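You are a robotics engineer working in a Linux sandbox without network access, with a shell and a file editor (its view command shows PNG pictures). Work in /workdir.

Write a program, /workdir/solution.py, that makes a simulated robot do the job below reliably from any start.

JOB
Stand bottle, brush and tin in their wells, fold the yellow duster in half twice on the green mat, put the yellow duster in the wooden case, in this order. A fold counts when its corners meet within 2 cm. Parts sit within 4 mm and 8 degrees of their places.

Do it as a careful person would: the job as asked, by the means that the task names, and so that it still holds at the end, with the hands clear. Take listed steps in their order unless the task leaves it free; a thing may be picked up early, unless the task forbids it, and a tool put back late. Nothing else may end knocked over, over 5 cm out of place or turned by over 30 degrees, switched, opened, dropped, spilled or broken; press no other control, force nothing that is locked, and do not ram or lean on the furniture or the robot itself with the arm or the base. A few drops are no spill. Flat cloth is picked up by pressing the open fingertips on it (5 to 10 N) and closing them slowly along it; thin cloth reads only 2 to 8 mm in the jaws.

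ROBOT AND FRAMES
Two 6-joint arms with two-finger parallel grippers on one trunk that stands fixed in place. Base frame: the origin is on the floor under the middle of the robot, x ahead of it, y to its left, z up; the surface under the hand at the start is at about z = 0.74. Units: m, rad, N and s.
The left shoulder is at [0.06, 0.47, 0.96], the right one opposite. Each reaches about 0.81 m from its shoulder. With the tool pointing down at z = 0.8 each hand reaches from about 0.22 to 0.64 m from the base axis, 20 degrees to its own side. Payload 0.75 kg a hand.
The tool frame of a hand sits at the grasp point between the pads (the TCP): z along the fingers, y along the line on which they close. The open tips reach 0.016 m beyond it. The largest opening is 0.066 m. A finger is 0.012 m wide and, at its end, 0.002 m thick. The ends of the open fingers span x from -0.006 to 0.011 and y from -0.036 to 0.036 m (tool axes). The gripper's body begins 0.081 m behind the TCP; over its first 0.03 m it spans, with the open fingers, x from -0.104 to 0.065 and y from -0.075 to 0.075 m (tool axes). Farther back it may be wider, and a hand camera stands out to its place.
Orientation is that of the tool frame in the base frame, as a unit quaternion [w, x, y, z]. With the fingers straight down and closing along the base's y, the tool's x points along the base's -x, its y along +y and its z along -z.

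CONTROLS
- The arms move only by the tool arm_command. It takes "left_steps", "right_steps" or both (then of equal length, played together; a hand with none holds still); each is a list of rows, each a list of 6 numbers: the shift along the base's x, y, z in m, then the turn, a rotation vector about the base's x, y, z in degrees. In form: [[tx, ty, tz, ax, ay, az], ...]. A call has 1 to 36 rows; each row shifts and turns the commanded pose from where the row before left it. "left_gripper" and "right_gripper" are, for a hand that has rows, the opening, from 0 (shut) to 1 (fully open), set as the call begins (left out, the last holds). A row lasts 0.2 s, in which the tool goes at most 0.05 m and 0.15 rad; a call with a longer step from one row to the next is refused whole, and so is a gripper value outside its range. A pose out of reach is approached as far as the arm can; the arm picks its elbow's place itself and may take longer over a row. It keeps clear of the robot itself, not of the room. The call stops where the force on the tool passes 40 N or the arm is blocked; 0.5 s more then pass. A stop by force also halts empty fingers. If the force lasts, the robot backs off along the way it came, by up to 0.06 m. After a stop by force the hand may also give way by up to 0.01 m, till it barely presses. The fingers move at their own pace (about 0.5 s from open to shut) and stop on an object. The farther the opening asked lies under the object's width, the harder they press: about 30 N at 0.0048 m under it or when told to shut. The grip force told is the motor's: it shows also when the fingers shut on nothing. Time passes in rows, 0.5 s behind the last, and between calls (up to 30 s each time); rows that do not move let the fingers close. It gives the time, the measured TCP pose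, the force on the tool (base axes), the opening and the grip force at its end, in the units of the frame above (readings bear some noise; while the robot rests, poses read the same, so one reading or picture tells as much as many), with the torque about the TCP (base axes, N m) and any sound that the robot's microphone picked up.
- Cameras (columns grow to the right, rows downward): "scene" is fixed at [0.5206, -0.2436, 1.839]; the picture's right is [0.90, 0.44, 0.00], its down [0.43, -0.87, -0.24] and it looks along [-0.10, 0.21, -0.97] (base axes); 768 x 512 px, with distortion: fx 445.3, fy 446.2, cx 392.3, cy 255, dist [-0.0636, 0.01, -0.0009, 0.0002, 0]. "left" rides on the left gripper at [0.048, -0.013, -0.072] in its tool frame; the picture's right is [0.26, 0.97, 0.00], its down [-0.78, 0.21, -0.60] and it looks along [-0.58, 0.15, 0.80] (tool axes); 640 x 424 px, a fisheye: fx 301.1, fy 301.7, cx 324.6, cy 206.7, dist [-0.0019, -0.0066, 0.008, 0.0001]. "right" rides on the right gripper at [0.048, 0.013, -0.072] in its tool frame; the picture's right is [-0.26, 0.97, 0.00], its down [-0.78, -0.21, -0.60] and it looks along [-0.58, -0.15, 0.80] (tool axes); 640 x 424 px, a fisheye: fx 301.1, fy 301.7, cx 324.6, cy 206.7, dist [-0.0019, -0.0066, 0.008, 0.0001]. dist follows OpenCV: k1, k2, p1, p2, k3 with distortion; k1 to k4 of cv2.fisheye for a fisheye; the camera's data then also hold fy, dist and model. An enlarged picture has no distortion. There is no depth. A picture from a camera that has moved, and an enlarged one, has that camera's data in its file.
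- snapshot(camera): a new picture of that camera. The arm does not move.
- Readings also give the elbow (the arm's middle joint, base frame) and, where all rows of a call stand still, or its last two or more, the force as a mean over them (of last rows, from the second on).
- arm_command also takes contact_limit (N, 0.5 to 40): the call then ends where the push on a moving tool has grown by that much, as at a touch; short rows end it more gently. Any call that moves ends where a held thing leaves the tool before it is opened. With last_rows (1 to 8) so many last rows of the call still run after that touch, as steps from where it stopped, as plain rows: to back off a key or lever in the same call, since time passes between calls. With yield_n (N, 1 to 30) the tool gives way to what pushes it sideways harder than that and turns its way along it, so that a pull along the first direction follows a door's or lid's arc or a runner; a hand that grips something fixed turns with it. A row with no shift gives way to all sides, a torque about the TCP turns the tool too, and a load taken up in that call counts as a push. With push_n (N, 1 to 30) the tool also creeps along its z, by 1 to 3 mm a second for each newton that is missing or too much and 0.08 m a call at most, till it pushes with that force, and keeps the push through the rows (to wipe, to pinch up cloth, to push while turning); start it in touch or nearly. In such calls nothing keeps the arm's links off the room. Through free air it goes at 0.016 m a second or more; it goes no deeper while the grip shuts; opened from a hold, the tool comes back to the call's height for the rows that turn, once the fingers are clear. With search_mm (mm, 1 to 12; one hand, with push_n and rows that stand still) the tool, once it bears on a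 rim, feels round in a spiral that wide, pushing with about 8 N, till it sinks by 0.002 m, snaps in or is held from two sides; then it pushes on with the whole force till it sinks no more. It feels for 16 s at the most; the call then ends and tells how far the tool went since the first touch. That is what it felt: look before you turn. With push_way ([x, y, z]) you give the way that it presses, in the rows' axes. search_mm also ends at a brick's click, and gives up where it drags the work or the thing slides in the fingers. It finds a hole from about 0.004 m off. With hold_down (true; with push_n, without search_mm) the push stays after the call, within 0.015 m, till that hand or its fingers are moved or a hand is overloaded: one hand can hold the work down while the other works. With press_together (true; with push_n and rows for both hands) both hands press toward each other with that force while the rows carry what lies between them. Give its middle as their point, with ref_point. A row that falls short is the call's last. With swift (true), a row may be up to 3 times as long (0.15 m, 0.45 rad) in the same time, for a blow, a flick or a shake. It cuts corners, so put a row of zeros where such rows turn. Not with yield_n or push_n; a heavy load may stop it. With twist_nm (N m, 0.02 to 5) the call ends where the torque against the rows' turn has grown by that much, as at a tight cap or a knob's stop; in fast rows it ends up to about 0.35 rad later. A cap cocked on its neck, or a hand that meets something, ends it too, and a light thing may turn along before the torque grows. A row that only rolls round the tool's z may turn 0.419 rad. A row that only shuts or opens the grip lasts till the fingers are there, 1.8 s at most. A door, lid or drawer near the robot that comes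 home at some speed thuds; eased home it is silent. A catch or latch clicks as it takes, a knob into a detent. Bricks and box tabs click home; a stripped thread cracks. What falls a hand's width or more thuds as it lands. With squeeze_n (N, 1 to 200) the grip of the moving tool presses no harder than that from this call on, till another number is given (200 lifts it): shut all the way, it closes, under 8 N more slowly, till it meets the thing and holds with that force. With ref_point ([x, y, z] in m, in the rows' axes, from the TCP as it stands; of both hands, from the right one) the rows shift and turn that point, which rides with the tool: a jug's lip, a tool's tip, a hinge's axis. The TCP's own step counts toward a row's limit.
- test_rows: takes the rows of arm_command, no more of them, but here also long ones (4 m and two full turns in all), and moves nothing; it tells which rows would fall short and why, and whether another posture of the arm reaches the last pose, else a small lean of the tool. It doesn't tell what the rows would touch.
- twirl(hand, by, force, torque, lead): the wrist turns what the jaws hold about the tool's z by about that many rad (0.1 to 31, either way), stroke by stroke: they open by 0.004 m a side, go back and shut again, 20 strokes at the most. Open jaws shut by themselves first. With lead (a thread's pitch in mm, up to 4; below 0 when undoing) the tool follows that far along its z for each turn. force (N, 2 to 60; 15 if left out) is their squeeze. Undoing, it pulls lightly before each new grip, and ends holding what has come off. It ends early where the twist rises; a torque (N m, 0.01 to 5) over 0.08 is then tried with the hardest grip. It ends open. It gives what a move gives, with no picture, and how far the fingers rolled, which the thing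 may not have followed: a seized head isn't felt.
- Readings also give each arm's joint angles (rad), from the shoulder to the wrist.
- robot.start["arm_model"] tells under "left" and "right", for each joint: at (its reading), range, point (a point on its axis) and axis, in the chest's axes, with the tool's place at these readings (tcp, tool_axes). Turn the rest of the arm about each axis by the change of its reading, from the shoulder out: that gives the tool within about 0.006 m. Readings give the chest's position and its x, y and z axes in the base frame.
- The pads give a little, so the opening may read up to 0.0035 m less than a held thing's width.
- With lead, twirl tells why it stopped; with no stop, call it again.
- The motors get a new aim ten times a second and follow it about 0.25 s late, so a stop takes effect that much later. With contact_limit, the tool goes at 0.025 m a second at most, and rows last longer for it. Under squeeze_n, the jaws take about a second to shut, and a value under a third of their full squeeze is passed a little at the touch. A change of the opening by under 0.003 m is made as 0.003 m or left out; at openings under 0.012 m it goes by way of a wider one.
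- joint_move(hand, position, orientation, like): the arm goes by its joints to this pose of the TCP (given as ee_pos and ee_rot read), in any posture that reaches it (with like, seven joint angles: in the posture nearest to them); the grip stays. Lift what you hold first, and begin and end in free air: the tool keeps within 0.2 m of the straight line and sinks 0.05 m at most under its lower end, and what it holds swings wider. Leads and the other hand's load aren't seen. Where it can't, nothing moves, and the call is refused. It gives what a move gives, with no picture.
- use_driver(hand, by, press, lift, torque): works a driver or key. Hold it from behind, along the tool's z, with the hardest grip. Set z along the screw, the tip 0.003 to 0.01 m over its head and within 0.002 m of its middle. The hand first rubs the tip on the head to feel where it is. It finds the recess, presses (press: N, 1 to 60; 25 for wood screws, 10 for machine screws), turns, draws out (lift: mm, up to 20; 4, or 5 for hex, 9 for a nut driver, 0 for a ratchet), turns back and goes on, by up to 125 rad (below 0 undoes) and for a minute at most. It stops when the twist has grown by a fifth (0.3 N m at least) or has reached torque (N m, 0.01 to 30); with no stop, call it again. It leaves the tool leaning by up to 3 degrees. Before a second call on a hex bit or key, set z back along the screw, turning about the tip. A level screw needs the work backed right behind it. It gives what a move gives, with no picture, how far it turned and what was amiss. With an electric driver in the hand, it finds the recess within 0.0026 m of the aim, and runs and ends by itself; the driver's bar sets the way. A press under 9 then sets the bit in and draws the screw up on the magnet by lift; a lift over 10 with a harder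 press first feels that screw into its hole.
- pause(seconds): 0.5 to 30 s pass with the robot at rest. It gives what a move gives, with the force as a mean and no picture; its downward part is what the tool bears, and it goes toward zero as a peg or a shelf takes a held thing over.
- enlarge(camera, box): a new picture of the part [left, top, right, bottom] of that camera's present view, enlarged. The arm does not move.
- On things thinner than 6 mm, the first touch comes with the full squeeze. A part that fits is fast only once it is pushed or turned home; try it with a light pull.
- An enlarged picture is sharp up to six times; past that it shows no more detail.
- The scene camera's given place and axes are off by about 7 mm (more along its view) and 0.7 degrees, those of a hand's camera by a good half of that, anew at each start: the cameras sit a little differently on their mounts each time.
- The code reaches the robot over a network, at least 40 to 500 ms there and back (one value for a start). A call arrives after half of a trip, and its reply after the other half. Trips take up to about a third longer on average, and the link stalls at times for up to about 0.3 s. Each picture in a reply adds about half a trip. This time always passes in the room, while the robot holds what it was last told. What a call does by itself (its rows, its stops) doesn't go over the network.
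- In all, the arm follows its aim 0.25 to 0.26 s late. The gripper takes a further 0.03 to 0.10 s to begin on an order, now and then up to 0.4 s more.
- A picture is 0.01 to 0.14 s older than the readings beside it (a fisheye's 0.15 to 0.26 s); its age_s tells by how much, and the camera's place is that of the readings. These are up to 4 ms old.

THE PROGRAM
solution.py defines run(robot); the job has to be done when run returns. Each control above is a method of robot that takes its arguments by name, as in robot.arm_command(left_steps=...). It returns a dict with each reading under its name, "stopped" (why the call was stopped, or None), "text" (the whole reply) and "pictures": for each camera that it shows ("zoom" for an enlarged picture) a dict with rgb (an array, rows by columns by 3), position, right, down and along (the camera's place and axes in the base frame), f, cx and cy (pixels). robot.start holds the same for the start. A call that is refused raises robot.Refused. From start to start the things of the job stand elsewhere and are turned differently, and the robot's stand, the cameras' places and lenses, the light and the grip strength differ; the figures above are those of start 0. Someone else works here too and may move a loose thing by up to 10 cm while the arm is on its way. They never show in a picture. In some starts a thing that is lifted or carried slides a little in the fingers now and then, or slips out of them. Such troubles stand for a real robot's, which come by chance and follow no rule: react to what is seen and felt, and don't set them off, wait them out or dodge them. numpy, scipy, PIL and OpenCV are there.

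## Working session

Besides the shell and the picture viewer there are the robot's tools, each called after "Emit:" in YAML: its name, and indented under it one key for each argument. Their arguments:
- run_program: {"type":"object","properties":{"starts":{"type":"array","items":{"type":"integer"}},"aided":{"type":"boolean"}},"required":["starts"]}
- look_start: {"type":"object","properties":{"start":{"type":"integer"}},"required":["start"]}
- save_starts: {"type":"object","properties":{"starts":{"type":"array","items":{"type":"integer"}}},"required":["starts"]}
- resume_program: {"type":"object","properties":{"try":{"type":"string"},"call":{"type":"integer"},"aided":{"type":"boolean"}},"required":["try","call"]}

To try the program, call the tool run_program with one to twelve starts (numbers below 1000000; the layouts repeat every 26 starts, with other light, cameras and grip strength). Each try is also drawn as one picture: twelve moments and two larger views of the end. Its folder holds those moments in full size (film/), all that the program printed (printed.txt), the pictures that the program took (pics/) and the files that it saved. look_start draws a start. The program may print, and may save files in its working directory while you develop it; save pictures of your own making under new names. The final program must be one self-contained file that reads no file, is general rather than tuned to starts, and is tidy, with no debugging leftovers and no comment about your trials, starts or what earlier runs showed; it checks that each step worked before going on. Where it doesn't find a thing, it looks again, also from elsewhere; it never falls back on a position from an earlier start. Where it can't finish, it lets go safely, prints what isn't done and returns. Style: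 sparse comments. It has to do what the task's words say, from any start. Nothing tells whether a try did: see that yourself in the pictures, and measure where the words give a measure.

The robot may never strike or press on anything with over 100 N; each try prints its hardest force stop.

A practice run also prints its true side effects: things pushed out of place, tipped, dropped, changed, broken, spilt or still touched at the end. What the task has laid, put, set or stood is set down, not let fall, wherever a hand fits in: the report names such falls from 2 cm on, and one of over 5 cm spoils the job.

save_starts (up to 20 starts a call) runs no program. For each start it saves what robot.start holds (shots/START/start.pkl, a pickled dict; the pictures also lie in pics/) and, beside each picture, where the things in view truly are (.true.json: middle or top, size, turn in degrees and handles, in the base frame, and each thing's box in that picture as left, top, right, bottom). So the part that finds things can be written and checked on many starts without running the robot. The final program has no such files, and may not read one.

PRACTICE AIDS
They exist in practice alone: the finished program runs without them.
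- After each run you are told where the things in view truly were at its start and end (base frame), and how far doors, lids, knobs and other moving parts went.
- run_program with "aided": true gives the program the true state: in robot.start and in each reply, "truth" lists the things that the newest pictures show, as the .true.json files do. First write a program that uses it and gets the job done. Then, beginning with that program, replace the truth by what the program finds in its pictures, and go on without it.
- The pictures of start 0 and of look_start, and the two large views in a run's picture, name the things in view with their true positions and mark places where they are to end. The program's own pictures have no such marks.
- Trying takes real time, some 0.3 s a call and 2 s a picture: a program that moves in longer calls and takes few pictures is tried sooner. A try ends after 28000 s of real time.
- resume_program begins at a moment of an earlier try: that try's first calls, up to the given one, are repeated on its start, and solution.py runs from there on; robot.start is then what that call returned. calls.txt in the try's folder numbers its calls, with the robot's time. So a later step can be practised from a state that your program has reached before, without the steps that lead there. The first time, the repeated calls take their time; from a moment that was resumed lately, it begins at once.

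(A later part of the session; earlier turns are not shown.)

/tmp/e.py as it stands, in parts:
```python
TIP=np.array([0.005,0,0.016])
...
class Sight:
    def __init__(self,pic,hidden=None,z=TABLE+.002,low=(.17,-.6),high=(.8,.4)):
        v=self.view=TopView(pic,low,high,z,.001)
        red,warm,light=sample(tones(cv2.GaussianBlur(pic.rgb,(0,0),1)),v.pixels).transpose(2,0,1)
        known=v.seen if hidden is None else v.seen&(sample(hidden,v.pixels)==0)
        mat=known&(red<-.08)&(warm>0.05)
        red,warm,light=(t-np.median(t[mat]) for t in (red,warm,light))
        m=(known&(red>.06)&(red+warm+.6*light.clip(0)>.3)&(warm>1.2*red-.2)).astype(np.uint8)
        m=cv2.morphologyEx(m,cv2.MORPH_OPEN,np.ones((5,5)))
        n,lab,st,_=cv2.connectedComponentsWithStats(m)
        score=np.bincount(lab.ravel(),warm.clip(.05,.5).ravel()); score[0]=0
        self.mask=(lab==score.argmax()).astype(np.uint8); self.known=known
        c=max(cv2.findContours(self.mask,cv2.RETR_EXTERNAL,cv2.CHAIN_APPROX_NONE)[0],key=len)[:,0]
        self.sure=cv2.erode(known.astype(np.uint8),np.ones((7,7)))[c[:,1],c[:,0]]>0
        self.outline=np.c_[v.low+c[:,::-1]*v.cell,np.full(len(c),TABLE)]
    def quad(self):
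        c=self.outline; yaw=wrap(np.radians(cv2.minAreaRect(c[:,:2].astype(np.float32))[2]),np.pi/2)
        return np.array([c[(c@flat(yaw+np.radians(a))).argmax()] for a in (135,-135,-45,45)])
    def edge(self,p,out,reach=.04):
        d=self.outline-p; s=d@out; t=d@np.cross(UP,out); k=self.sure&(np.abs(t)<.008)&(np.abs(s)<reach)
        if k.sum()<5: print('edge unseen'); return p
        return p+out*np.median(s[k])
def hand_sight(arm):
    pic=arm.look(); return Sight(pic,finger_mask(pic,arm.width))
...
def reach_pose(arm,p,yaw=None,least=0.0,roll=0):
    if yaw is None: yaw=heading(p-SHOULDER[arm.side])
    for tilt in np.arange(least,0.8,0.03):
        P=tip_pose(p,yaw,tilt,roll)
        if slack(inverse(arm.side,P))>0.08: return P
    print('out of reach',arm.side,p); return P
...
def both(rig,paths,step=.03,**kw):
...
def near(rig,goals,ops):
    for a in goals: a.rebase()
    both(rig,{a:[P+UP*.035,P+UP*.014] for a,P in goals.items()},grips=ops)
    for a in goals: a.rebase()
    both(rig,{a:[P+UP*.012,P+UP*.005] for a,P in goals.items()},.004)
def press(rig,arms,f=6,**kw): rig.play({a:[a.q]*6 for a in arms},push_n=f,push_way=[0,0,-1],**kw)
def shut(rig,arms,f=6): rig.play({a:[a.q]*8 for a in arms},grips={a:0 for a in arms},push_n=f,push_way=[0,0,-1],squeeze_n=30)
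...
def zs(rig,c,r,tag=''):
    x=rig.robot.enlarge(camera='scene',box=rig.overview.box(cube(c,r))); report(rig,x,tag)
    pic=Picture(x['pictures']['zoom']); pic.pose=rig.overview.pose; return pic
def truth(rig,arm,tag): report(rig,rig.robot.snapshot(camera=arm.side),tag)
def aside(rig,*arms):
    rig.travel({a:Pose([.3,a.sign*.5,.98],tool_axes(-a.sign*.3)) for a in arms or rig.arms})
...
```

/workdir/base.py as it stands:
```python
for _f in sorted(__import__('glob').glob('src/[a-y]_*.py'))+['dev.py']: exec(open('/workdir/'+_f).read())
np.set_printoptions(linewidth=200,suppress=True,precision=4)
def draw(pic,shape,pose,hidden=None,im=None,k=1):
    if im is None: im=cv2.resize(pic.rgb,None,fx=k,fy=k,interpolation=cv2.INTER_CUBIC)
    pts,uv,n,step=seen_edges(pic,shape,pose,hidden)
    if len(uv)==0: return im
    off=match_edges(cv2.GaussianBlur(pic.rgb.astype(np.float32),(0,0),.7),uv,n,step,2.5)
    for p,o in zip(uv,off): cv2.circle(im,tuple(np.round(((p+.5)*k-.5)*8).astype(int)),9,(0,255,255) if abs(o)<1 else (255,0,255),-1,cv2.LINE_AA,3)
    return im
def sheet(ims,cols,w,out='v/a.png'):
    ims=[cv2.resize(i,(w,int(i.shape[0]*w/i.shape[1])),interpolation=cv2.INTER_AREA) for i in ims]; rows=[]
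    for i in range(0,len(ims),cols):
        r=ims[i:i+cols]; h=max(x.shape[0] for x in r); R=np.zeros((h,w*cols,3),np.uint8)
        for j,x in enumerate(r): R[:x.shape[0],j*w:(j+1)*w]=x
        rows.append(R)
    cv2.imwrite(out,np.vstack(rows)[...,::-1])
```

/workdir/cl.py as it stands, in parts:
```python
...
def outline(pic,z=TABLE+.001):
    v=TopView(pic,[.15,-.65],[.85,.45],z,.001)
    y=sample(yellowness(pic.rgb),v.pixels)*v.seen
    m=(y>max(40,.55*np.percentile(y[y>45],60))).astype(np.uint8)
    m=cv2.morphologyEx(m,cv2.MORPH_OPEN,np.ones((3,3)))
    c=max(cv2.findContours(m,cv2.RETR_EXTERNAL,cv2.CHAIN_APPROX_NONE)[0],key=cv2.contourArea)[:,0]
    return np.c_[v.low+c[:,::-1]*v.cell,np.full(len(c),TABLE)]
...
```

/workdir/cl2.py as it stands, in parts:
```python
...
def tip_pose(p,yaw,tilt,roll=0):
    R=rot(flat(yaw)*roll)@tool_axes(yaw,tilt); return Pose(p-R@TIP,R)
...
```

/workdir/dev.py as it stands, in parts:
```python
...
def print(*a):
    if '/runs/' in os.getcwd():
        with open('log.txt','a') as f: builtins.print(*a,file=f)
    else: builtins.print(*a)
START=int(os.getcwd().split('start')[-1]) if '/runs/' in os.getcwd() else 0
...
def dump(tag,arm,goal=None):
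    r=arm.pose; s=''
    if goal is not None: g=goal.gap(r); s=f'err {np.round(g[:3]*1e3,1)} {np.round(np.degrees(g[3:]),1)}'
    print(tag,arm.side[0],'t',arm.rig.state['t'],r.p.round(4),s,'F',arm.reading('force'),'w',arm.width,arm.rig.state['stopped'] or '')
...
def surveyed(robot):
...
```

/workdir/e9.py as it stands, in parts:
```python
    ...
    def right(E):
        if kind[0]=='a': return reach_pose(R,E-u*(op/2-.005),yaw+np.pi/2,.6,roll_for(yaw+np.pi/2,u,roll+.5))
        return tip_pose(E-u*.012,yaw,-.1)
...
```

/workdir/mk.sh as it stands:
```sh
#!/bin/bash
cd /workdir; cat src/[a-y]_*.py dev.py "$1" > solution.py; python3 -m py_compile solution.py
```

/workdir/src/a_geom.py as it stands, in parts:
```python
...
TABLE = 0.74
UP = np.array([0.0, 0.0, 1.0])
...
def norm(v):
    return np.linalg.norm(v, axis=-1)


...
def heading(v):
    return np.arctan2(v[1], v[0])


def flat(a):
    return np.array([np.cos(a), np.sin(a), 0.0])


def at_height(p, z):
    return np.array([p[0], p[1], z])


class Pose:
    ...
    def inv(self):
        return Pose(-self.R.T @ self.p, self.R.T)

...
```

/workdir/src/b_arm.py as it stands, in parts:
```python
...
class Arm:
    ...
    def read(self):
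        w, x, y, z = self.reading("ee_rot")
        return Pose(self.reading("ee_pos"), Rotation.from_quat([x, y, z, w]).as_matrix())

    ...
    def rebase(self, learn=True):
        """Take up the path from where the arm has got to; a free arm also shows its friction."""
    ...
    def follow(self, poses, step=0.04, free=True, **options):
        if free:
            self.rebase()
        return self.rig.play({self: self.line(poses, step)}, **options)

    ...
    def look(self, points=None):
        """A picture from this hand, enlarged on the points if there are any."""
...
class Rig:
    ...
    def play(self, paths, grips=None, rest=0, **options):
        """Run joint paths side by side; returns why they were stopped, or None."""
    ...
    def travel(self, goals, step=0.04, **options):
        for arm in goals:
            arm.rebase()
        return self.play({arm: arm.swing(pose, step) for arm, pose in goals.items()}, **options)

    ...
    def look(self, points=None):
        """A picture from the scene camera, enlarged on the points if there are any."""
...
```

View /workdir/v/a.png

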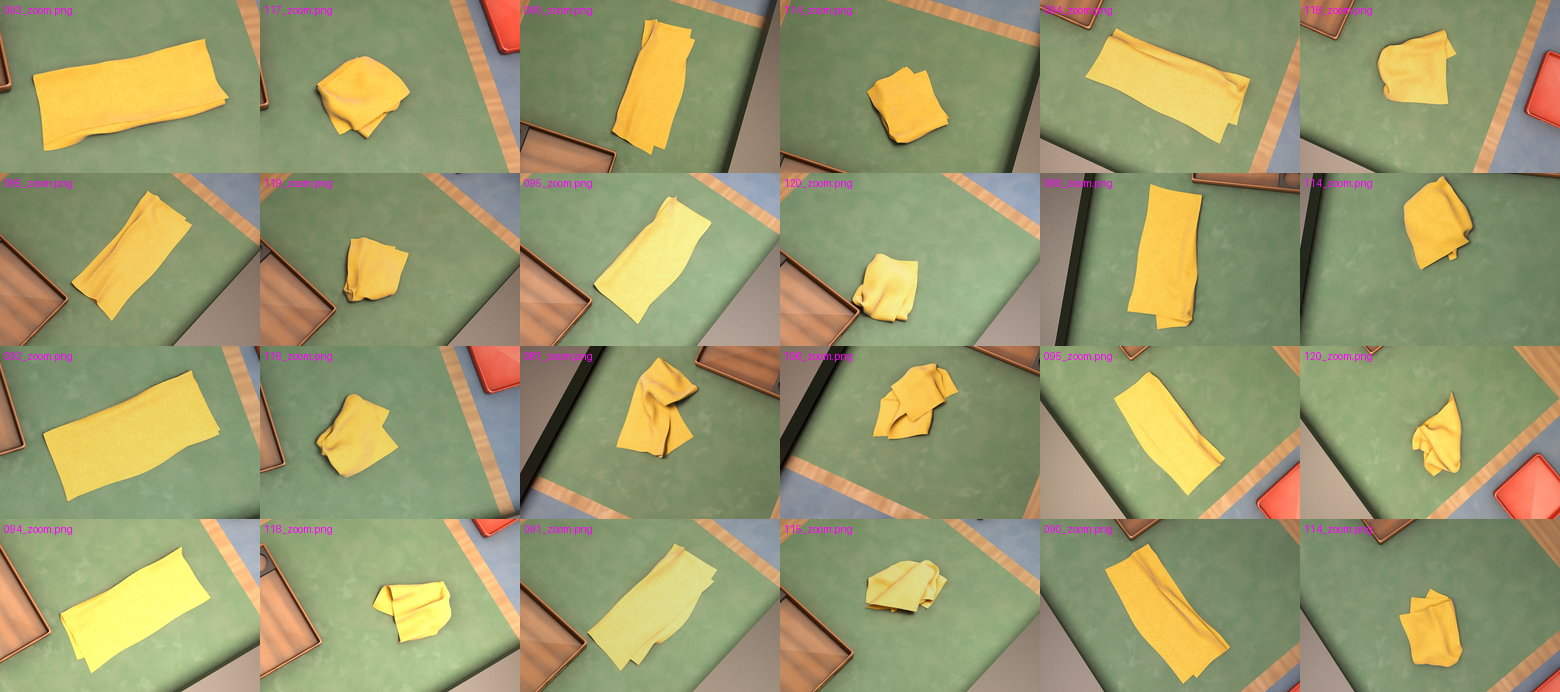

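```bash
cd /workdir && for s in 2 10 3 13 8 22; do echo == $s; grep -E '^(pushd|dragged)' runs/017_start$s/log.txt | cut -c1-140; done; sed -n 3,16p runs/017_start13/calls.txt | cut -c1-260; cat runs/017_start13/printed.txt | head
```

```text
== 2
pushd r t 16.0 [ 0.444 -0.083  0.757] err [-2.8 -2.2  0.7] [-0.1  0.2 -0.1] F [-7.1, -6.3, 4.9] w 0.0659 
dragged r t 19.0 [ 0.343 -0.025  0.758] err [13.7  3.2  2.1] [ 2.  -2.9 -0. ] F [9.8, 5.3, 4.6] w 0.0659 
pushd r t 33.8 [ 0.453 -0.076  0.757] err [4.9 4.4 1. ] [ 1.  -1.1  0.1] F [-5.1, -3.7, 6.0] w 0.0659 
dragged r t 36.7 [ 0.337 -0.023  0.759] err [7.8 7.3 2.8] [ 1.7 -2.4  0.5] F [8.4, 6.6, 8.0] w 0.0659 
== 10
pushd r t 16.6 [ 0.46  -0.084  0.757] err [-2.3 -3.3  1. ] [-0.4  0.4  0.7] F [-9.4, -8.0, 9.2] w 0.0656 
dragged r t 19.9 [ 0.343 -0.07   0.758] err [12.8  7.5  2.2] [ 3.  -3.6  1. ] F [16.7, 7.5, 9.1] w 0.0659 
pushd r t 34.9 [ 0.467 -0.075  0.758] err [6.1 4.4 1.7] [ 1.4 -1.5  0.1] F [-5.6, -4.6, 10.0] w 0.0659 
dragged r t 37.9 [ 0.339 -0.067  0.759] err [ 8.6 12.   3.3] [ 3.2 -3.2  0.2] F [11.7, 7.8, 13.4] w 0.0659 
== 3
pushd r t 15.9 [ 0.41  -0.106  0.756] err [-0.4  0.4  0.3] [-0. -0.  0.] F [-5.3, -5.7, 7.0] w 0.066 
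dragged r t 18.4 [ 0.343 -0.056  0.756] err [13.7  0.7  0.1] [ 1.4 -2.  -0.1] F [3.0, -4.5, 2.0] w 0.066 
pushd r t 32.6 [ 0.413 -0.104  0.756] err [2.  2.9 0.5] [ 0.4 -0.5  0. ] F [-4.0, -3.8, 7.5] w 0.066 
dragged r t 35.1 [ 0.336 -0.055  0.757] err [6.5 5.8 1. ] [ 1.  -1.6  0.1] F [7.8, 3.5, 8.1] w 0.066 
== 13
pushd r t 16.9 [ 0.407 -0.103  0.757] err [0.1 0.  0.7] [-0.1 -0.1 -0. ] F [-2.2, -2.9, 11.4] w 0.0659 
dragged r t 19.8 [ 0.349 -0.057  0.757] err [20.1 -2.8  1.2] [ 1.2 -3.   0.4] F [8.4, -12.0, 20.6] w 0.0659 
pushd r t 36.0 [ 0.406 -0.103  0.757] err [-0.1 -0.4  0.8] [ 0.1  0.2 -0.3] F [-2.0, -3.2, 12.4] w 0.0659 
dragged r t 38.9 [ 0.334 -0.048  0.758] err [5.2 8.8 2. ] [ 1.7 -1.8 -0.2] F [9.7, 4.5, 10.6] w 0.0659 
== 8
pushd r t 16.4 [ 0.388 -0.06   0.756] err [ 0.1 -3.3  0.5] [-0.7  0.2  0.3] F [-6.7, -6.8, 7.8] w 0.0656 
dragged r t 18.7 [0.331 0.013 0.757] err [2.3 1.9 1. ] [-0.5 -1.1 -0.3] F [-2.7, -12.3, 9.1] w 0.0659 
pushd r t 33.5 [ 0.359 -0.119  0.756] err [0.2 2.2 0.1] [ 0.2  0.2 -0.1] F [-4.7, -5.2, 10.0] w 0.0659 
dragged r t 34.8 [ 0.328 -0.121  0.757] err [-1.   7.2  0.7] [ 2.3 -1.7  0.4] F [6.7, 6.1, 1.6] w 0.066 
== 22
pushd r t 15.7 [ 0.458 -0.115  0.757] err [5.1 4.1 1.4] [ 1.3 -1.1  0.1] F [-1.0, -1.3, 14.7] w 0.066 
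dragged r t 18.6 [ 0.332 -0.097  0.758] err [1.9 7.5 2.2] [ 2.8 -2.5  0.4] F [10.0, 5.4, 12.1] w 0.0658 
pushd r t 32.6 [ 0.405 -0.014  0.757] err [3.2 4.4 0.6] [ 0.7 -0.5 -0.1] F [-8.6, -11.3, 10.7] w 0.066 
dragged r t 33.8 [ 0.379 -0.002  0.757] err [-0.8  7.7  1.3] [ 1.7 -1.4 -0.4] F [9.7, 10.9, 3.8] w 0.0658 
3 11.1 s arm_command
4 12.4 s arm_command
5 14.8 s arm_command
6 16.9 s arm_command
7 19.8 s arm_command
8 21.9 s arm_command
9 26.2 s arm_command
10 26.7 s enlarge
11 30.9 s arm_command
12 32.3 s arm_command
13 33.9 s arm_command
14 36.0 s arm_command
15 38.9 s arm_command
16 40.9 s arm_command
```

```bash
cd /workdir && cat e5.py; for d in runs/012_*; do echo == $d; grep -v -E '^(push|shut)' $d/log.txt | cut -c1-150 | head -12; done
```

```text
def run(robot):
    rig=Rig(robot); rig.park(); L,R=rig.arms
    sv=Survey(rig,find_case(rig)); sv.run()
    A,B,C,D=k=quad(outline(zs(rig,[.5,-.15,TABLE],[.3,.35,0],'start'))); gauge=(k-rig.true).mean(0)*[1,1,0]; print('gauge',gauge)
    save_state(rig,sv.case,gauge=gauge)
    V=START//26%3; op=[.04,.04,.05][V]; press=[0,1,1][V]; print('variant',V)
    ix=op/2+.006; iy=.012
    u=unit(D-A+C-B); v=unit(A-B); yaw=heading(u); W=norm(A-B); N=norm(D-A)
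    PL=reach_pose(L,A+u*ix-v*iy,yaw-np.pi/2); PR=reach_pose(R,B+u*ix+v*iy,yaw+np.pi/2,.2)
    rig.travel({L:PL+UP*.08,R:PR+UP*.08})
    pinch(rig,L,PL,op); L.look()
    PL=PL+UP*.02-v*.008; L.follow([PL],.01,free=False); dump('lift',L,PL)
    pinch(rig,R,PR,op); R.look()
    R.follow([PR+UP*.02],.01,free=False); dump('lift',R,PR+UP*.02)
    w=W/2-iy-.002; n=N-ix-op/2
    c=.03-W/2; xn=.30
    def at(x,z): return {L:reach_pose(L,np.array([x,c+w,TABLE+z]),-np.pi/2,.2),R:reach_pose(R,np.array([x,c-w,TABLE+z]),np.pi/2,.2)}
    def go(pts,step=.03):
        P=[at(*p) for p in pts]; L.rebase(); R.rebase(); both(rig,{a:[p[a] for p in P] for a in (L,R)},step)
    go([(.42,n*.7),(.40,n+.03),(xn-.035,n+.02)]); rig.robot.pause(seconds=1); zs(rig,[.3,c,.85],[.2,.25,.1],'hang')
    go([(xn-.02,n),(xn+n/2+.005,n/2-.005),(xn+n*.65,n*.37)],.02); pic=zs(rig,[.4,c,.78],[.15,.22,.04],'draped'); L.look(); R.look()
    C,D=rig.true[2:]+gauge; c=(C+D)[1]/2; xn=(C+D)[0]/2
    go([(xn+n*.55,n*.45),(xn+.08,.06),(xn+ix,.025)],.015); zs(rig,[.36,c,.78],[.15,.22,.04],'over'); L.look(); R.look()
    go([(xn+ix,.006)],.01); dump('down',L); dump('down',R)
    kw=dict(push_n=2,push_way=[0,0,-1]) if press else {}
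    if press: rig.play({L:[L.q]*5,R:[R.q]*5},**kw); dump('pressed',L); dump('pressed',R)
    rig.play({L:[L.q]*5,R:[R.q]*5},grips={L:op,R:op},**kw); L.look(); R.look(); go([(xn+ix,.08)],.015); rig.park()
    zs(rig,[.36,c,TABLE],[.1,.18,0],'fold1')
== runs/012_start13
start corners [[367, -18, 741], [369, -307, 741], [622, -310, 741], [620, -21, 743]] 0.743 1.0
gauge [ 0.003  0.003 -0.   ]
variant 0
lift l t 87.0 [ 0.394 -0.035  0.768] err [-1.7  2.7 -8.7] [0.2 0.1 0.2] F [-9.7, 15.3, 2.6] w 0.0021 
lift r t 101.2 [ 0.397 -0.288  0.771] err [-0.4  1.7 -5.3] [-0.2  0.2  1.1] F [0.1, 0.3, -6.3] w 0.0017 
hang corners [[263, 23, 969], [260, -251, 955], [265, -267, 765], [277, 19, 753]] 0.985 0.13
draped corners [[431, 25, 816], [418, -256, 795], [265, -264, 741], [260, 25, 741]] 0.823 0.74
over corners [[288, 25, 761], [275, -256, 750], [263, -264, 741], [260, 24, 741]] 0.778 0.48
down l t 120.8 [0.29 0.01 0.76]  F [-5.1, 8.4, 5.8] w 0.0021 
down r t 120.8 [ 0.293 -0.246  0.764]  F [-5.8, -2.9, 3.5] w 0.0019 
fold1 corners [[273, 28, 742], [252, -250, 741], [263, -264, 741], [262, 24, 741]] 0.756 0.53
== runs/012_start39
start corners [[367, -18, 741], [369, -307, 741], [622, -310, 741], [620, -21, 743]] 0.743 1.0
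gauge [ 0.004  0.004 -0.   ]
variant 1
lift l t 70.1 [ 0.397 -0.035  0.768] err [ 0.4  1.3 -8.6] [-0.2  0.2  0. ] F [-9.9, 15.0, 2.0] w 0.0019 
lift r t 83.7 [ 0.402 -0.289  0.774] err [ 2.1 -0.3 -2.3] [-0.3 -0.4 -0.2] F [0.5, 0.4, -6.3] w 0.0021 
hang corners [[264, 23, 961], [262, -247, 952], [257, -267, 762], [280, 20, 748]] 0.982 0.16
draped corners [[431, 24, 816], [416, -254, 795], [271, -262, 741], [282, 22, 740]] 0.828 0.74
over corners [[304, 23, 762], [296, -254, 751], [268, -262, 741], [268, 27, 741]] 0.781 0.52
down l t 96.6 [0.305 0.013 0.76 ]  F [1.6, -0.8, 4.7] w 0.0019 
down r t 96.6 [ 0.304 -0.245  0.763]  F [-1.0, -0.6, 4.5] w 0.0021 
pressed l t 98.2 [0.305 0.013 0.76 ]  F [-0.5, 1.2, 6.6] w 0.0019 
pressed r t 98.2 [ 0.304 -0.244  0.76 ]  F [-2.9, -1.1, 7.8] w 0.0021 
== runs/012_start65
start corners [[367, -17, 741], [369, -307, 741], [622, -310, 741], [620, -21, 743]] 0.743 1.0
gauge [ 0.004  0.006 -0.   ]
variant 2
lift l t 72.9 [ 0.404 -0.031  0.767] err [ 0.9  3.9 -9.5] [ 0.5  0.1 -0. ] F [-9.1, 14.0, 3.1] w 0.0016 
lift r t 83.5 [ 0.405 -0.285  0.779] err [ 1.4 -0.5  2.3] [-0.1 -0.3 -0. ] F [-0.5, 0.7, -5.9] w 0.0018 
hang corners [[260, 22, 941], [261, -255, 942], [250, -266, 755], [279, 18, 755]] 0.973 0.14
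draped corners [[418, 25, 795], [415, -259, 792], [274, -266, 741], [274, 22, 741]] 0.824 0.69
over corners [[302, 21, 748], [291, -266, 750], [271, -268, 741], [278, 21, 741]] 0.78 0.48
down l t 96.9 [0.307 0.01  0.761]  F [-5.7, 8.1, 4.3] w 0.0018 
down r t 96.9 [ 0.308 -0.246  0.762]  F [-3.7, -0.9, 5.1] w 0.0018 
pressed l t 98.5 [0.308 0.009 0.76 ]  F [-5.4, 7.6, 5.5] w 0.0018 
pressed r t 98.5 [ 0.309 -0.246  0.759]  F [-3.9, -0.6, 6.1] w 0.0018 
```

```bash
cd /workdir && cat > t19.py <<'E'
exec(open('base.py').read()); exec(open('cl2.py').read())
BOX=[([-.04,-.075,-.15],[.04,.075,-.081]),([-.104,-.028,-.16],[0,.028,-.081]),([0,-.035,-.11],[.065,.035,-.065]),([-.017,-.055,-.081],[.035,.055,-.03]),([-.006,-.03,-.03],[.012,.03,.016])]
PTS=np.vstack([np.stack(np.meshgrid(*[np.linspace(a,b,9) for a,b in zip(*bx)]),-1).reshape(-1,3) for bx in BOX])
def clear(P,Q):
    d=[]
    for a,b in((P,Q),(Q,P)):
        p=(b.inv()@a)@PTS
        d+=[norm(np.maximum(np.maximum(np.array(lo)-p,p-np.array(hi)),0)).min() for lo,hi in BOX]
    return min(d)
if __name__=='__main__':
  for sep in (.105,.125):
    for dz in (0,.03):
        print('sep',sep,'dz',dz)
        for tl in (.2,.35,.5,.6,.7):
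            print(tl,[round(clear(tip_pose(np.array([0,sep/2,0]),-np.pi/4,tl),tip_pose(np.array([0,-sep/2,dz]),np.pi/4,tr))*1e3) for tr in (.2,.35,.5,.6,.7)])
  print('lowest',[round((tip_pose(np.zeros(3),0,t)@PTS[:3*729])[:,2].min()*1e3) for t in (.2,.35,.5,.6,.7)])
E
python3 t19.py
```

```text
sep 0.105 dz 0
0.2 [0, 0, 0, 11, 25]
0.35 [0, 0, 0, 11, 25]
0.5 [0, 0, 0, 11, 25]
0.6 [11, 11, 11, 16, 28]
0.7 [25, 25, 25, 28, 36]
sep 0.105 dz 0.03
0.2 [0, 0, 0, 11, 24]
0.35 [0, 0, 0, 11, 25]
0.5 [0, 4, 11, 18, 30]
0.6 [11, 14, 22, 28, 38]
0.7 [21, 26, 32, 38, 46]
sep 0.125 dz 0
0.2 [0, 0, 11, 25, 40]
0.35 [0, 0, 11, 25, 40]
0.5 [11, 11, 16, 28, 42]
0.6 [25, 25, 28, 36, 47]
0.7 [40, 40, 42, 47, 56]
sep 0.125 dz 0.03
0.2 [0, 0, 11, 25, 37]
0.35 [0, 1, 12, 26, 40]
0.5 [12, 18, 27, 36, 48]
0.6 [25, 28, 37, 45, 56]
0.7 [36, 41, 47, 54, 63]
lowest [67, 56, 42, 33, 23]
```

```bash
cd /workdir && python3 - <<'E'
s=open('cl2.py').read()
s=s.replace("np.ones((5,5)))","np.ones((3,3)))")
s=s.replace("    def edge(self","""    def corner(self,p,out,reach=.035):
        d=self.outline-p; k=norm(d)<reach
        if k.sum()<10: return None
        i=np.where(k,d@out,-1).argmax()
        return self.outline[i]+out*.001 if self.sure[i] and norm(d[i])<reach-.003 else None
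    def edge(self""")
s+='''
class Hem:
    def __init__(self,rig,tilts):
        self.rig,self.tilts=rig,dict(zip(rig.arms,tilts))
    def pose(self,a,p,yaw):
        return reach_pose(a,p,yaw-a.sign*np.pi/4,self.tilts[a])
    def take(self,corners,yaw,depth,f=4,gauge=None):
        rig=self.rig; arms=rig.arms; op=2*depth+.02; self.depth=depth
        K=dict(zip(arms,corners)); dg={a:flat(yaw-a.sign*np.pi/4) for a in arms}
        rig.travel({a:self.pose(a,K[a]+dg[a]*depth,yaw)+UP*.045 for a in arms},grips={a:op for a in arms},rest=1)
        for a in arms:
            k=hand_sight(a).corner(K[a],-dg[a]); print('corner',a.side,k if k is None else k-K[a])
            if k is not None: K[a]=k
        G={a:self.pose(a,K[a]+dg[a]*depth,yaw) for a in arms}
        near(rig,G,{}); press(rig,G,f)
        for a in arms: dump('push',a,G[a])
        truth(rig,rig.left,'pressed'); rig.right.look(); shut(rig,G,f); truth(rig,rig.left,'shut'); rig.right.look()
        for a in arms:
            for n in range(2):
                if a.width<.001:
                    print('retry',a.side); a.follow([G[a]+UP*.03],.01,free=False,grips={a:op+.005}); k=hand_sight(a).corner(K[a],-dg[a])
                    if k is not None: K[a]=k
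                    G[a]=self.pose(a,K[a]+dg[a]*(depth+.003),yaw); near(rig,{a:G[a]},{}); press(rig,[a],f+2); shut(rig,[a],f+2)
        L,R=arms; self.half=norm((G[L]@TIP-G[R]@TIP)[:2])/2-.001; mid=(G[L]@TIP+G[R]@TIP)/2
        self.go([(mid+UP*.025,yaw)],.008,False); truth(rig,L,'lifted'); R.look(); return mid
    def at(self,m,yaw): return {a:self.pose(a,m+a.sign*self.half*flat(yaw+np.pi/2),yaw) for a in self.rig.arms}
    def go(self,pts,step=.03,free=True,**kw):
        P=[self.at(*p) for p in pts]
        if free: [a.rebase() for a in self.rig.arms]
        both(self.rig,{a:[p[a] for p in P] for a in self.rig.arms},step,**kw)
    def fold(self,mid,yaw0,o,yaw,length,pairs,gauge,V):
        rig=self.rig; L,R=rig.arms; u=flat(yaw); i=self.depth*.707; n=length-i
        self.go([(mid+flat(yaw0)*n*.3+UP*n*.6,yaw0),((mid+o)/2+flat(yaw0)*n*.25+UP*(n+.02),(yaw0+yaw)/2),(o-u*.03+UP*(n+.02),yaw)]); rig.robot.pause(seconds=1); truth(rig,L,'hang')
        self.go([(o-u*.015+UP*n,yaw),(o+u*n*.6+UP*n*.42,yaw)],.02); zs(rig,o+u*.06,[.2,.2,.05],'draped')
        def goal():
            a,b=pairs(rig.true+gauge); a,b=at_height(a,TABLE),at_height(b,TABLE); y=heading(np.cross(a-b,UP)); return (a+b)/2+flat(y)*i,y
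        m,y=goal(); u=flat(y)
        self.go([(m+u*length*.4+UP*n*.42,y),(m+u*.035+UP*.045,y)],.015); truth(rig,L,'over'); R.look(); m,y=goal()
        self.go([(m+UP*.02,y),(m+UP*.007,y)],.008); truth(rig,L,'down'); R.look()
        self.release(m,y,V)
    def release(self,m,y,V):
        rig=self.rig; op=2*self.depth+.008
        rig.play({a:[a.q]*4 for a in rig.arms},grips={a:op for a in rig.arms}); truth(rig,rig.left,'opened')
        self.go([(m-flat(y)*.01+UP*.06,y)],.012); aside(rig)
'''
open('cl2.py','w').write(s)
E
cat > e11.py <<'E'
def run(robot):
    rig,case=surveyed(robot); L,R=rig.arms
    V=[2,8,10,3,13,22,28,34,36,29,39,48].index(START); depth=[.012,.016,.021][V%3]; f=[3,6][V//6]; print('variant',V,depth,f)
    A,B,C,D=k=Sight(zs(rig,[.5,-.15,TABLE],[.3,.35,0],'start')).quad(); gauge=(k-rig.true).mean(0)*[1,1,0]
    yaw=heading(D-A+C-B); H=Hem(rig,[.2,.2]); mid=H.take([A,B],yaw,depth,f)
    y1=np.radians(40); o=np.array([.41,-.155,TABLE])
    H.fold(mid,yaw,o,y1,.253,lambda k:(k[3],k[2]),gauge,V)
    S=Sight(zs(rig,o+flat(y1)*.06,[.17,.17,0],'FOLD1')); c=S.outline
    y2=y1-np.pi/2; P,Q=[c[(c@flat(y2+np.radians(a))).argmax()] for a in (135,-135)]
    H=Hem(rig,[.68,.4]); mid=H.take([P,Q],y2,depth,f); H.tilts={L:.65,R:.6}
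    o=np.array([.32,-.06,TABLE]); W=2*H.half+2*depth*.707
    def pairs(k):
        b=(k[1]+k[2])/2; return b+Y*W,b
    H.fold(mid,y2,o,0,.289,pairs,gauge,V)
    S=Sight(zs(rig,o+X*.07,[.12,.12,0],'FOLD2')); A,B,C,D=S.quad(); yaw=heading(np.cross(A-B,UP))
    H=Hem(rig,[.65,.6]); mid=H.take([A,B],yaw,depth+.003,f); n=.135; o=np.array([.33,-.04,TABLE])
    H.go([(mid+X*.04+UP*.08,yaw),(mid+X*.08+UP*(n+.04),yaw),(o+X*(n+.02)+UP*(n+.04),0)]); rig.robot.pause(seconds=1); truth(rig,L,'hang')
    H.go([(o+X*(n+.01)+UP*n,0),(o+X*.02+UP*.03,0),(o+UP*.008,0)],.015); truth(rig,L,'down'); H.release(o,0,V)
    zs(rig,o+X*.07,[.12,.12,0],'CASE')
E
cat cl2.py e11.py > /tmp/e.py && ./mk.sh /tmp/e.py
```

```text
(no output)
```

Emit:
run_program:
  starts: [2,8,10,3,13,22,28,34,39]
  aided: true

```text
start 2: the program ran to its end; ended at 124 s after 86 calls; force stops 1, the hardest at 40 N; side effects: none; picture: runs/018_start2/film.png
truly, at the start (base frame, m): fluid bottle middle [0.62, 0.411, 0.782], turned -1.0 degrees; record brush middle [0.516, 0.405, 0.759], turned -2.0 degrees; putty tin middle [0.314, 0.382, 0.757], turned -145.0 degrees; yellow duster middle [0.555, -0.097, 0.74], its own corners [[0.384, 0.004, 0.741], [0.474, -0.271, 0.741], [0.717, -0.196, 0.741], [0.627, 0.078, 0.743]], 100% lying open; green mat top [0.435, 0.07, 0.74], turned 90.0 degrees; wooden case top [0.496, 0.21, 0.745], turned -90.0 degrees
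truly, at the end (base frame, m): fluid bottle middle [0.62, 0.411, 0.782], turned -1.0 degrees; record brush middle [0.516, 0.405, 0.759], turned -2.0 degrees; putty tin middle [0.305, 0.204, 0.757], turned 111.0 degrees; yellow duster middle [0.445, 0.002, 0.753], its own corners [[0.368, -0.082, 0.746], [0.44, -0.06, 0.75], [0.405, -0.063, 0.744], [0.39, -0.04, 0.752]], 25% lying open; green mat top [0.435, 0.07, 0.74], turned 90.0 degrees; wooden case top [0.496, 0.21, 0.745], turned -90.0 degrees; switch spacer middle [0.475, -0.568, 0.807], turned -90.0 degrees; switch spacer middle [0.475, -0.632, 0.807], turned -90.0 degrees; green wafer middle [0.475, -0.6, 0.795], turned -90.0 degrees; switch spacer middle [0.475, -0.568, 0.783], turned -90.0 degrees

start 8: the program ran to its end; ended at 103 s after 86 calls; force stops 2, the hardest at 40 N; side effects: none; picture: runs/018_start8/film.png
truly, at the start (base frame, m): fluid bottle middle [0.702, 0.256, 0.782], turned 22.0 degrees; record brush middle [0.578, 0.409, 0.759], turned -168.0 degrees; putty tin middle [0.467, 0.426, 0.757], turned 88.0 degrees; yellow duster middle [0.501, -0.119, 0.74], its own corners [[0.337, -0.006, 0.741], [0.408, -0.287, 0.741], [0.655, -0.23, 0.741], [0.584, 0.051, 0.743]], 100% lying open; green mat top [0.435, 0.07, 0.74], turned 90.0 degrees; wooden case top [0.496, 0.21, 0.745], turned -90.0 degrees; wooden case middle [0.525, 0.21, 0.755], turned -90.0 degrees
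truly, at the end (base frame, m): fluid bottle middle [0.702, 0.256, 0.782], turned 22.0 degrees; record brush middle [0.578, 0.409, 0.759], turned -168.0 degrees; putty tin middle [0.467, 0.426, 0.757], turned 88.0 degrees; yellow duster middle [0.483, -0.034, 0.75], its own corners [[0.478, 0.037, 0.741], [0.452, -0.087, 0.741], [0.412, -0.094, 0.741], [0.497, 0.045, 0.743]], 26% lying open; green mat top [0.435, 0.07, 0.74], turned 90.0 degrees; wooden case top [0.496, 0.21, 0.745], turned -90.0 degrees; wooden case middle [0.525, 0.21, 0.755], turned -90.0 degrees; scrap tray middle [0.49, -0.4, 0.752], turned -90.0 degrees

start 10: the program ran to its end; ended at 140 s after 99 calls; force stops 3, the hardest at 40 N; side effects: none; picture: runs/018_start10/film.png
truly, at the start (base frame, m): fluid bottle middle [0.644, 0.43, 0.782], turned 54.0 degrees; record brush middle [0.479, 0.422, 0.759], turned 15.0 degrees; putty tin middle [0.575, 0.385, 0.757], turned -39.0 degrees; yellow duster middle [0.55, -0.104, 0.74], its own corners [[0.44, 0.063, 0.741], [0.401, -0.224, 0.741], [0.651, -0.264, 0.741], [0.691, 0.022, 0.743]], 100% lying open; green mat top [0.435, 0.07, 0.74], turned 90.0 degrees; wooden case top [0.496, 0.21, 0.745], turned -90.0 degrees; wooden case middle [0.525, 0.21, 0.755], turned -90.0 degrees
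truly, at the end (base frame, m): fluid bottle middle [0.644, 0.43, 0.782], turned 54.0 degrees; record brush middle [0.479, 0.422, 0.759], turned 15.0 degrees; putty tin middle [0.575, 0.385, 0.757], turned -39.0 degrees; yellow duster middle [0.515, -0.073, 0.75], its own corners [[0.454, -0.123, 0.743], [0.426, -0.105, 0.747], [0.424, -0.093, 0.744], [0.462, -0.109, 0.742]], 26% lying open; green mat top [0.435, 0.07, 0.74], turned 90.0 degrees; wooden case top [0.496, 0.21, 0.745], turned -90.0 degrees; wooden case middle [0.525, 0.21, 0.755], turned -90.0 degrees; scrap tray middle [0.49, -0.4, 0.752], turned -90.0 degrees; switch spacer middle [0.475, -0.568, 0.783], turned -90.0 degrees; switch spacer middle [0.475, -0.568, 0.807], turned -90.0 degrees

start 3: the program ran to its end; ended at 209 s after 138 calls; force stops 2, the hardest at 40 N; side effects: none; picture: runs/018_start3/film.png
truly, at the start (base frame, m): fluid bottle middle [0.598, 0.371, 0.782], turned 158.0 degrees; record brush middle [0.685, 0.352, 0.759], turned 141.0 degrees; putty tin middle [0.308, 0.308, 0.757], turned 151.0 degrees; yellow duster middle [0.498, -0.175, 0.74], its own corners [[0.372, -0.02, 0.741], [0.362, -0.309, 0.741], [0.615, -0.323, 0.741], [0.625, -0.035, 0.743]], 100% lying open; green mat top [0.435, 0.02, 0.74], turned 90.0 degrees; wooden case top [0.496, 0.16, 0.745], turned -90.0 degrees
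truly, at the end (base frame, m): fluid bottle middle [0.598, 0.371, 0.782], turned 158.0 degrees; record brush middle [0.685, 0.352, 0.759], turned 141.0 degrees; putty tin middle [0.308, 0.308, 0.757], turned 151.0 degrees; yellow duster middle [0.497, -0.021, 0.752], its own corners [[0.488, 0.04, 0.744], [0.375, -0.081, 0.741], [0.443, -0.079, 0.741], [0.535, -0.028, 0.741]], 34% lying open; green mat top [0.435, 0.02, 0.74], turned 90.0 degrees; wooden case top [0.51, 0.167, 0.745], turned -90.0 degrees; wooden case middle [0.539, 0.168, 0.755], turned -90.0 degrees; scrap tray middle [0.49, -0.45, 0.752], turned -90.0 degrees

start 13: the program ran to its end; ended at 383 s after 195 calls; force stops 4, the hardest at 46 N; side effects: none; picture: runs/018_start13/film.png
truly, at the start (base frame, m): fluid bottle middle [0.661, 0.303, 0.782], turned -94.0 degrees; record brush middle [0.467, 0.367, 0.759], turned -27.0 degrees; putty tin middle [0.346, 0.286, 0.757], turned -169.0 degrees; yellow duster middle [0.499, -0.167, 0.74], its own corners [[0.367, -0.018, 0.741], [0.369, -0.307, 0.741], [0.622, -0.31, 0.741], [0.62, -0.021, 0.743]], 100% lying open; green mat top [0.435, 0.02, 0.74], turned 90.0 degrees; wooden case top [0.496, 0.16, 0.745], turned -90.0 degrees; wooden case middle [0.525, 0.16, 0.755], turned -90.0 degrees
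truly, at the end (base frame, m): fluid bottle middle [0.661, 0.303, 0.782], turned -94.0 degrees; record brush middle [0.467, 0.367, 0.759], turned -27.0 degrees; yellow duster middle [0.443, -0.128, 0.751], its own corners [[0.506, -0.05, 0.748], [0.404, -0.087, 0.742], [0.5, -0.197, 0.741], [0.36, -0.078, 0.745]], 33% lying open; green mat top [0.435, 0.02, 0.74], turned 90.0 degrees; wooden case top [0.587, 0.143, 0.745], turned -77.0 degrees; wooden case middle [0.615, 0.15, 0.755], turned -77.0 degrees; scrap tray middle [0.49, -0.45, 0.752], turned -90.0 degrees; switch spacer middle [0.475, -0.618, 0.807], turned -90.0 degrees; switch spacer middle [0.475, -0.618, 0.783], turned -90.0 degrees; green wafer middle [0.475, -0.65, 0.795], turned -90.0 degrees; selector base middle [0.475, -0.65, 0.8], turned -90.0 degrees; switch spacer middle [0.475, -0.682, 0.807], turned -90.0 degrees; burnt wafer middle [0.61, -0.66, 0.743], turned -98.0 degrees
  return _methods._mean(a, axis=axis, dtype=dtype,
  ret = ret.dtype.type(ret / rcount)

start 22: the program ran to its end; ended at 154 s after 98 calls; force stops 1, the hardest at 40 N; side effects: none; picture: runs/018_start22/film.png
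truly, at the start (base frame, m): fluid bottle middle [0.701, 0.239, 0.782], turned -169.0 degrees; record brush middle [0.372, 0.361, 0.759], turned 133.0 degrees; putty tin middle [0.455, 0.34, 0.757], turned 44.0 degrees; yellow duster middle [0.549, -0.145, 0.74], its own corners [[0.435, 0.018, 0.741], [0.403, -0.27, 0.741], [0.655, -0.303, 0.741], [0.686, -0.015, 0.743]], 100% lying open; green mat top [0.435, 0.02, 0.74], turned 90.0 degrees; wooden case top [0.496, 0.16, 0.745], turned -90.0 degrees; wooden case middle [0.525, 0.16, 0.755], turned -90.0 degrees
truly, at the end (base frame, m): fluid bottle middle [0.701, 0.239, 0.782], turned -169.0 degrees; record brush middle [0.372, 0.361, 0.759], turned 133.0 degrees; putty tin middle [0.455, 0.34, 0.757], turned 44.0 degrees; yellow duster middle [0.452, -0.106, 0.752], its own corners [[0.307, -0.029, 0.762], [0.517, -0.144, 0.741], [0.492, -0.157, 0.758], [0.407, -0.165, 0.741]], 30% lying open; green mat top [0.435, 0.02, 0.74], turned 90.0 degrees; wooden case top [0.496, 0.16, 0.745], turned -90.0 degrees; switch spacer middle [0.475, -0.618, 0.807], turned -90.0 degrees; switch spacer middle [0.475, -0.618, 0.783], turned -90.0 degrees; green wafer middle [0.475, -0.65, 0.795], turned -90.0 degrees; scrap tray middle [0.49, -0.45, 0.752], turned -90.0 degrees; switch spacer middle [0.475, -0.682, 0.807], turned -90.0 degrees; selector base middle [0.475, -0.65, 0.8], turned -90.0 degrees; new wafer middle [0.45, -0.845, 0.765], turned -90.0 degrees

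start 28: the program ran to its end; ended at 121 s after 89 calls; force stops 2, the hardest at 54 N; side effects: none; picture: runs/018_start28/film.png
truly, at the start (base frame, m): fluid bottle middle [0.62, 0.411, 0.782], turned -1.0 degrees; record brush middle [0.516, 0.405, 0.759], turned -2.0 degrees; putty tin middle [0.314, 0.382, 0.757], turned -145.0 degrees; yellow duster middle [0.555, -0.097, 0.74], its own corners [[0.384, 0.004, 0.741], [0.474, -0.27, 0.741], [0.717, -0.196, 0.741], [0.627, 0.078, 0.743]], 100% lying open; green mat top [0.435, 0.07, 0.74], turned 90.0 degrees; wooden case top [0.496, 0.21, 0.745], turned -90.0 degrees; wooden case middle [0.525, 0.21, 0.755], turned -90.0 degrees
truly, at the end (base frame, m): fluid bottle middle [0.62, 0.411, 0.782], turned -1.0 degrees; record brush middle [0.516, 0.405, 0.759], turned -2.0 degrees; putty tin middle [0.314, 0.382, 0.757], turned -145.0 degrees; yellow duster middle [0.449, -0.041, 0.756], its own corners [[0.391, -0.081, 0.741], [0.437, -0.068, 0.741], [0.415, 0.015, 0.741], [0.384, -0.113, 0.742]], 30% lying open; green mat top [0.435, 0.07, 0.74], turned 90.0 degrees; wooden case top [0.495, 0.211, 0.745], turned -90.0 degrees; switch spacer middle [0.475, -0.632, 0.807], turned -90.0 degrees; switch spacer middle [0.475, -0.568, 0.807], turned -90.0 degrees; green wafer middle [0.475, -0.6, 0.795], turned -90.0 degrees; switch spacer middle [0.475, -0.568, 0.783], turned -90.0 degrees; wooden case middle [0.524, 0.211, 0.755], turned -90.0 degrees; selector base middle [0.475, -0.6, 0.8], turned -90.0 degrees; selector leaflet middle [0.804, -0.6, 0.873], turned -90.0 degrees; burnt wafer middle [0.61, -0.61, 0.743], turned -98.0 degrees; scale plate middle [0.545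, -0.795, 0.764], turned -90.0 degrees; new wafer middle [0.45, -0.795, 0.765], turned -90.0 degrees

start 34: the program ran to its end; ended at 137 s after 110 calls; force stops 2, the hardest at 40 N; side effects: none; picture: runs/018_start34/film.png
truly, at the start (base frame, m): fluid bottle middle [0.702, 0.256, 0.782], turned 22.0 degrees; record brush middle [0.578, 0.409, 0.759], turned -168.0 degrees; putty tin middle [0.467, 0.426, 0.757], turned 88.0 degrees; yellow duster middle [0.501, -0.119, 0.74], its own corners [[0.337, -0.006, 0.741], [0.408, -0.287, 0.741], [0.655, -0.23, 0.741], [0.584, 0.051, 0.743]], 100% lying open; green mat top [0.435, 0.07, 0.74], turned 90.0 degrees; wooden case top [0.496, 0.21, 0.745], turned -90.0 degrees; wooden case middle [0.525, 0.21, 0.755], turned -90.0 degrees
truly, at the end (base frame, m): fluid bottle middle [0.702, 0.256, 0.782], turned 22.0 degrees; record brush middle [0.578, 0.409, 0.759], turned -168.0 degrees; putty tin middle [0.467, 0.426, 0.757], turned 88.0 degrees; yellow duster middle [0.403, -0.096, 0.751], its own corners [[0.364, -0.154, 0.741], [0.379, -0.161, 0.741], [0.297, -0.129, 0.751], [0.381, -0.141, 0.745]], 25% lying open; green mat top [0.435, 0.07, 0.74], turned 90.0 degrees; wooden case top [0.496, 0.21, 0.745], turned -90.0 degrees; scrap tray middle [0.49, -0.4, 0.752], turned -90.0 degrees; wooden case middle [0.525, 0.21, 0.755], turned -90.0 degrees

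start 39: the program ran to its end; ended at 150 s after 110 calls; force stops 3, the hardest at 41 N; side effects: none; picture: runs/018_start39/film.png
truly, at the start (base frame, m): fluid bottle middle [0.661, 0.303, 0.782], turned -94.0 degrees; record brush middle [0.467, 0.367, 0.759], turned -27.0 degrees; putty tin middle [0.346, 0.286, 0.757], turned -169.0 degrees; yellow duster middle [0.499, -0.167, 0.74], its own corners [[0.367, -0.018, 0.741], [0.369, -0.307, 0.741], [0.622, -0.31, 0.741], [0.62, -0.021, 0.743]], 100% lying open; green mat top [0.435, 0.02, 0.74], turned 90.0 degrees; wooden case top [0.496, 0.16, 0.745], turned -90.0 degrees; wooden case middle [0.525, 0.16, 0.755], turned -90.0 degrees
truly, at the end (base frame, m): fluid bottle middle [0.678, 0.359, 0.782], turned -31.0 degrees; record brush middle [0.472, 0.389, 0.759], turned -9.0 degrees; putty tin middle [0.346, 0.286, 0.757], turned -169.0 degrees; yellow duster middle [0.506, -0.025, 0.754], its own corners [[0.572, 0.021, 0.741], [0.536, -0.113, 0.743], [0.476, -0.15, 0.742], [0.575, -0.057, 0.741]], 31% lying open; green mat top [0.435, 0.02, 0.74], turned 90.0 degrees; wooden case top [0.541, 0.244, 0.745], turned -96.0 degrees; wooden case middle [0.57, 0.241, 0.755], turned -96.0 degrees
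  return _methods._mean(a, axis=axis, dtype=dtype,
  ret = ret.dtype.type(ret / rcount)
```

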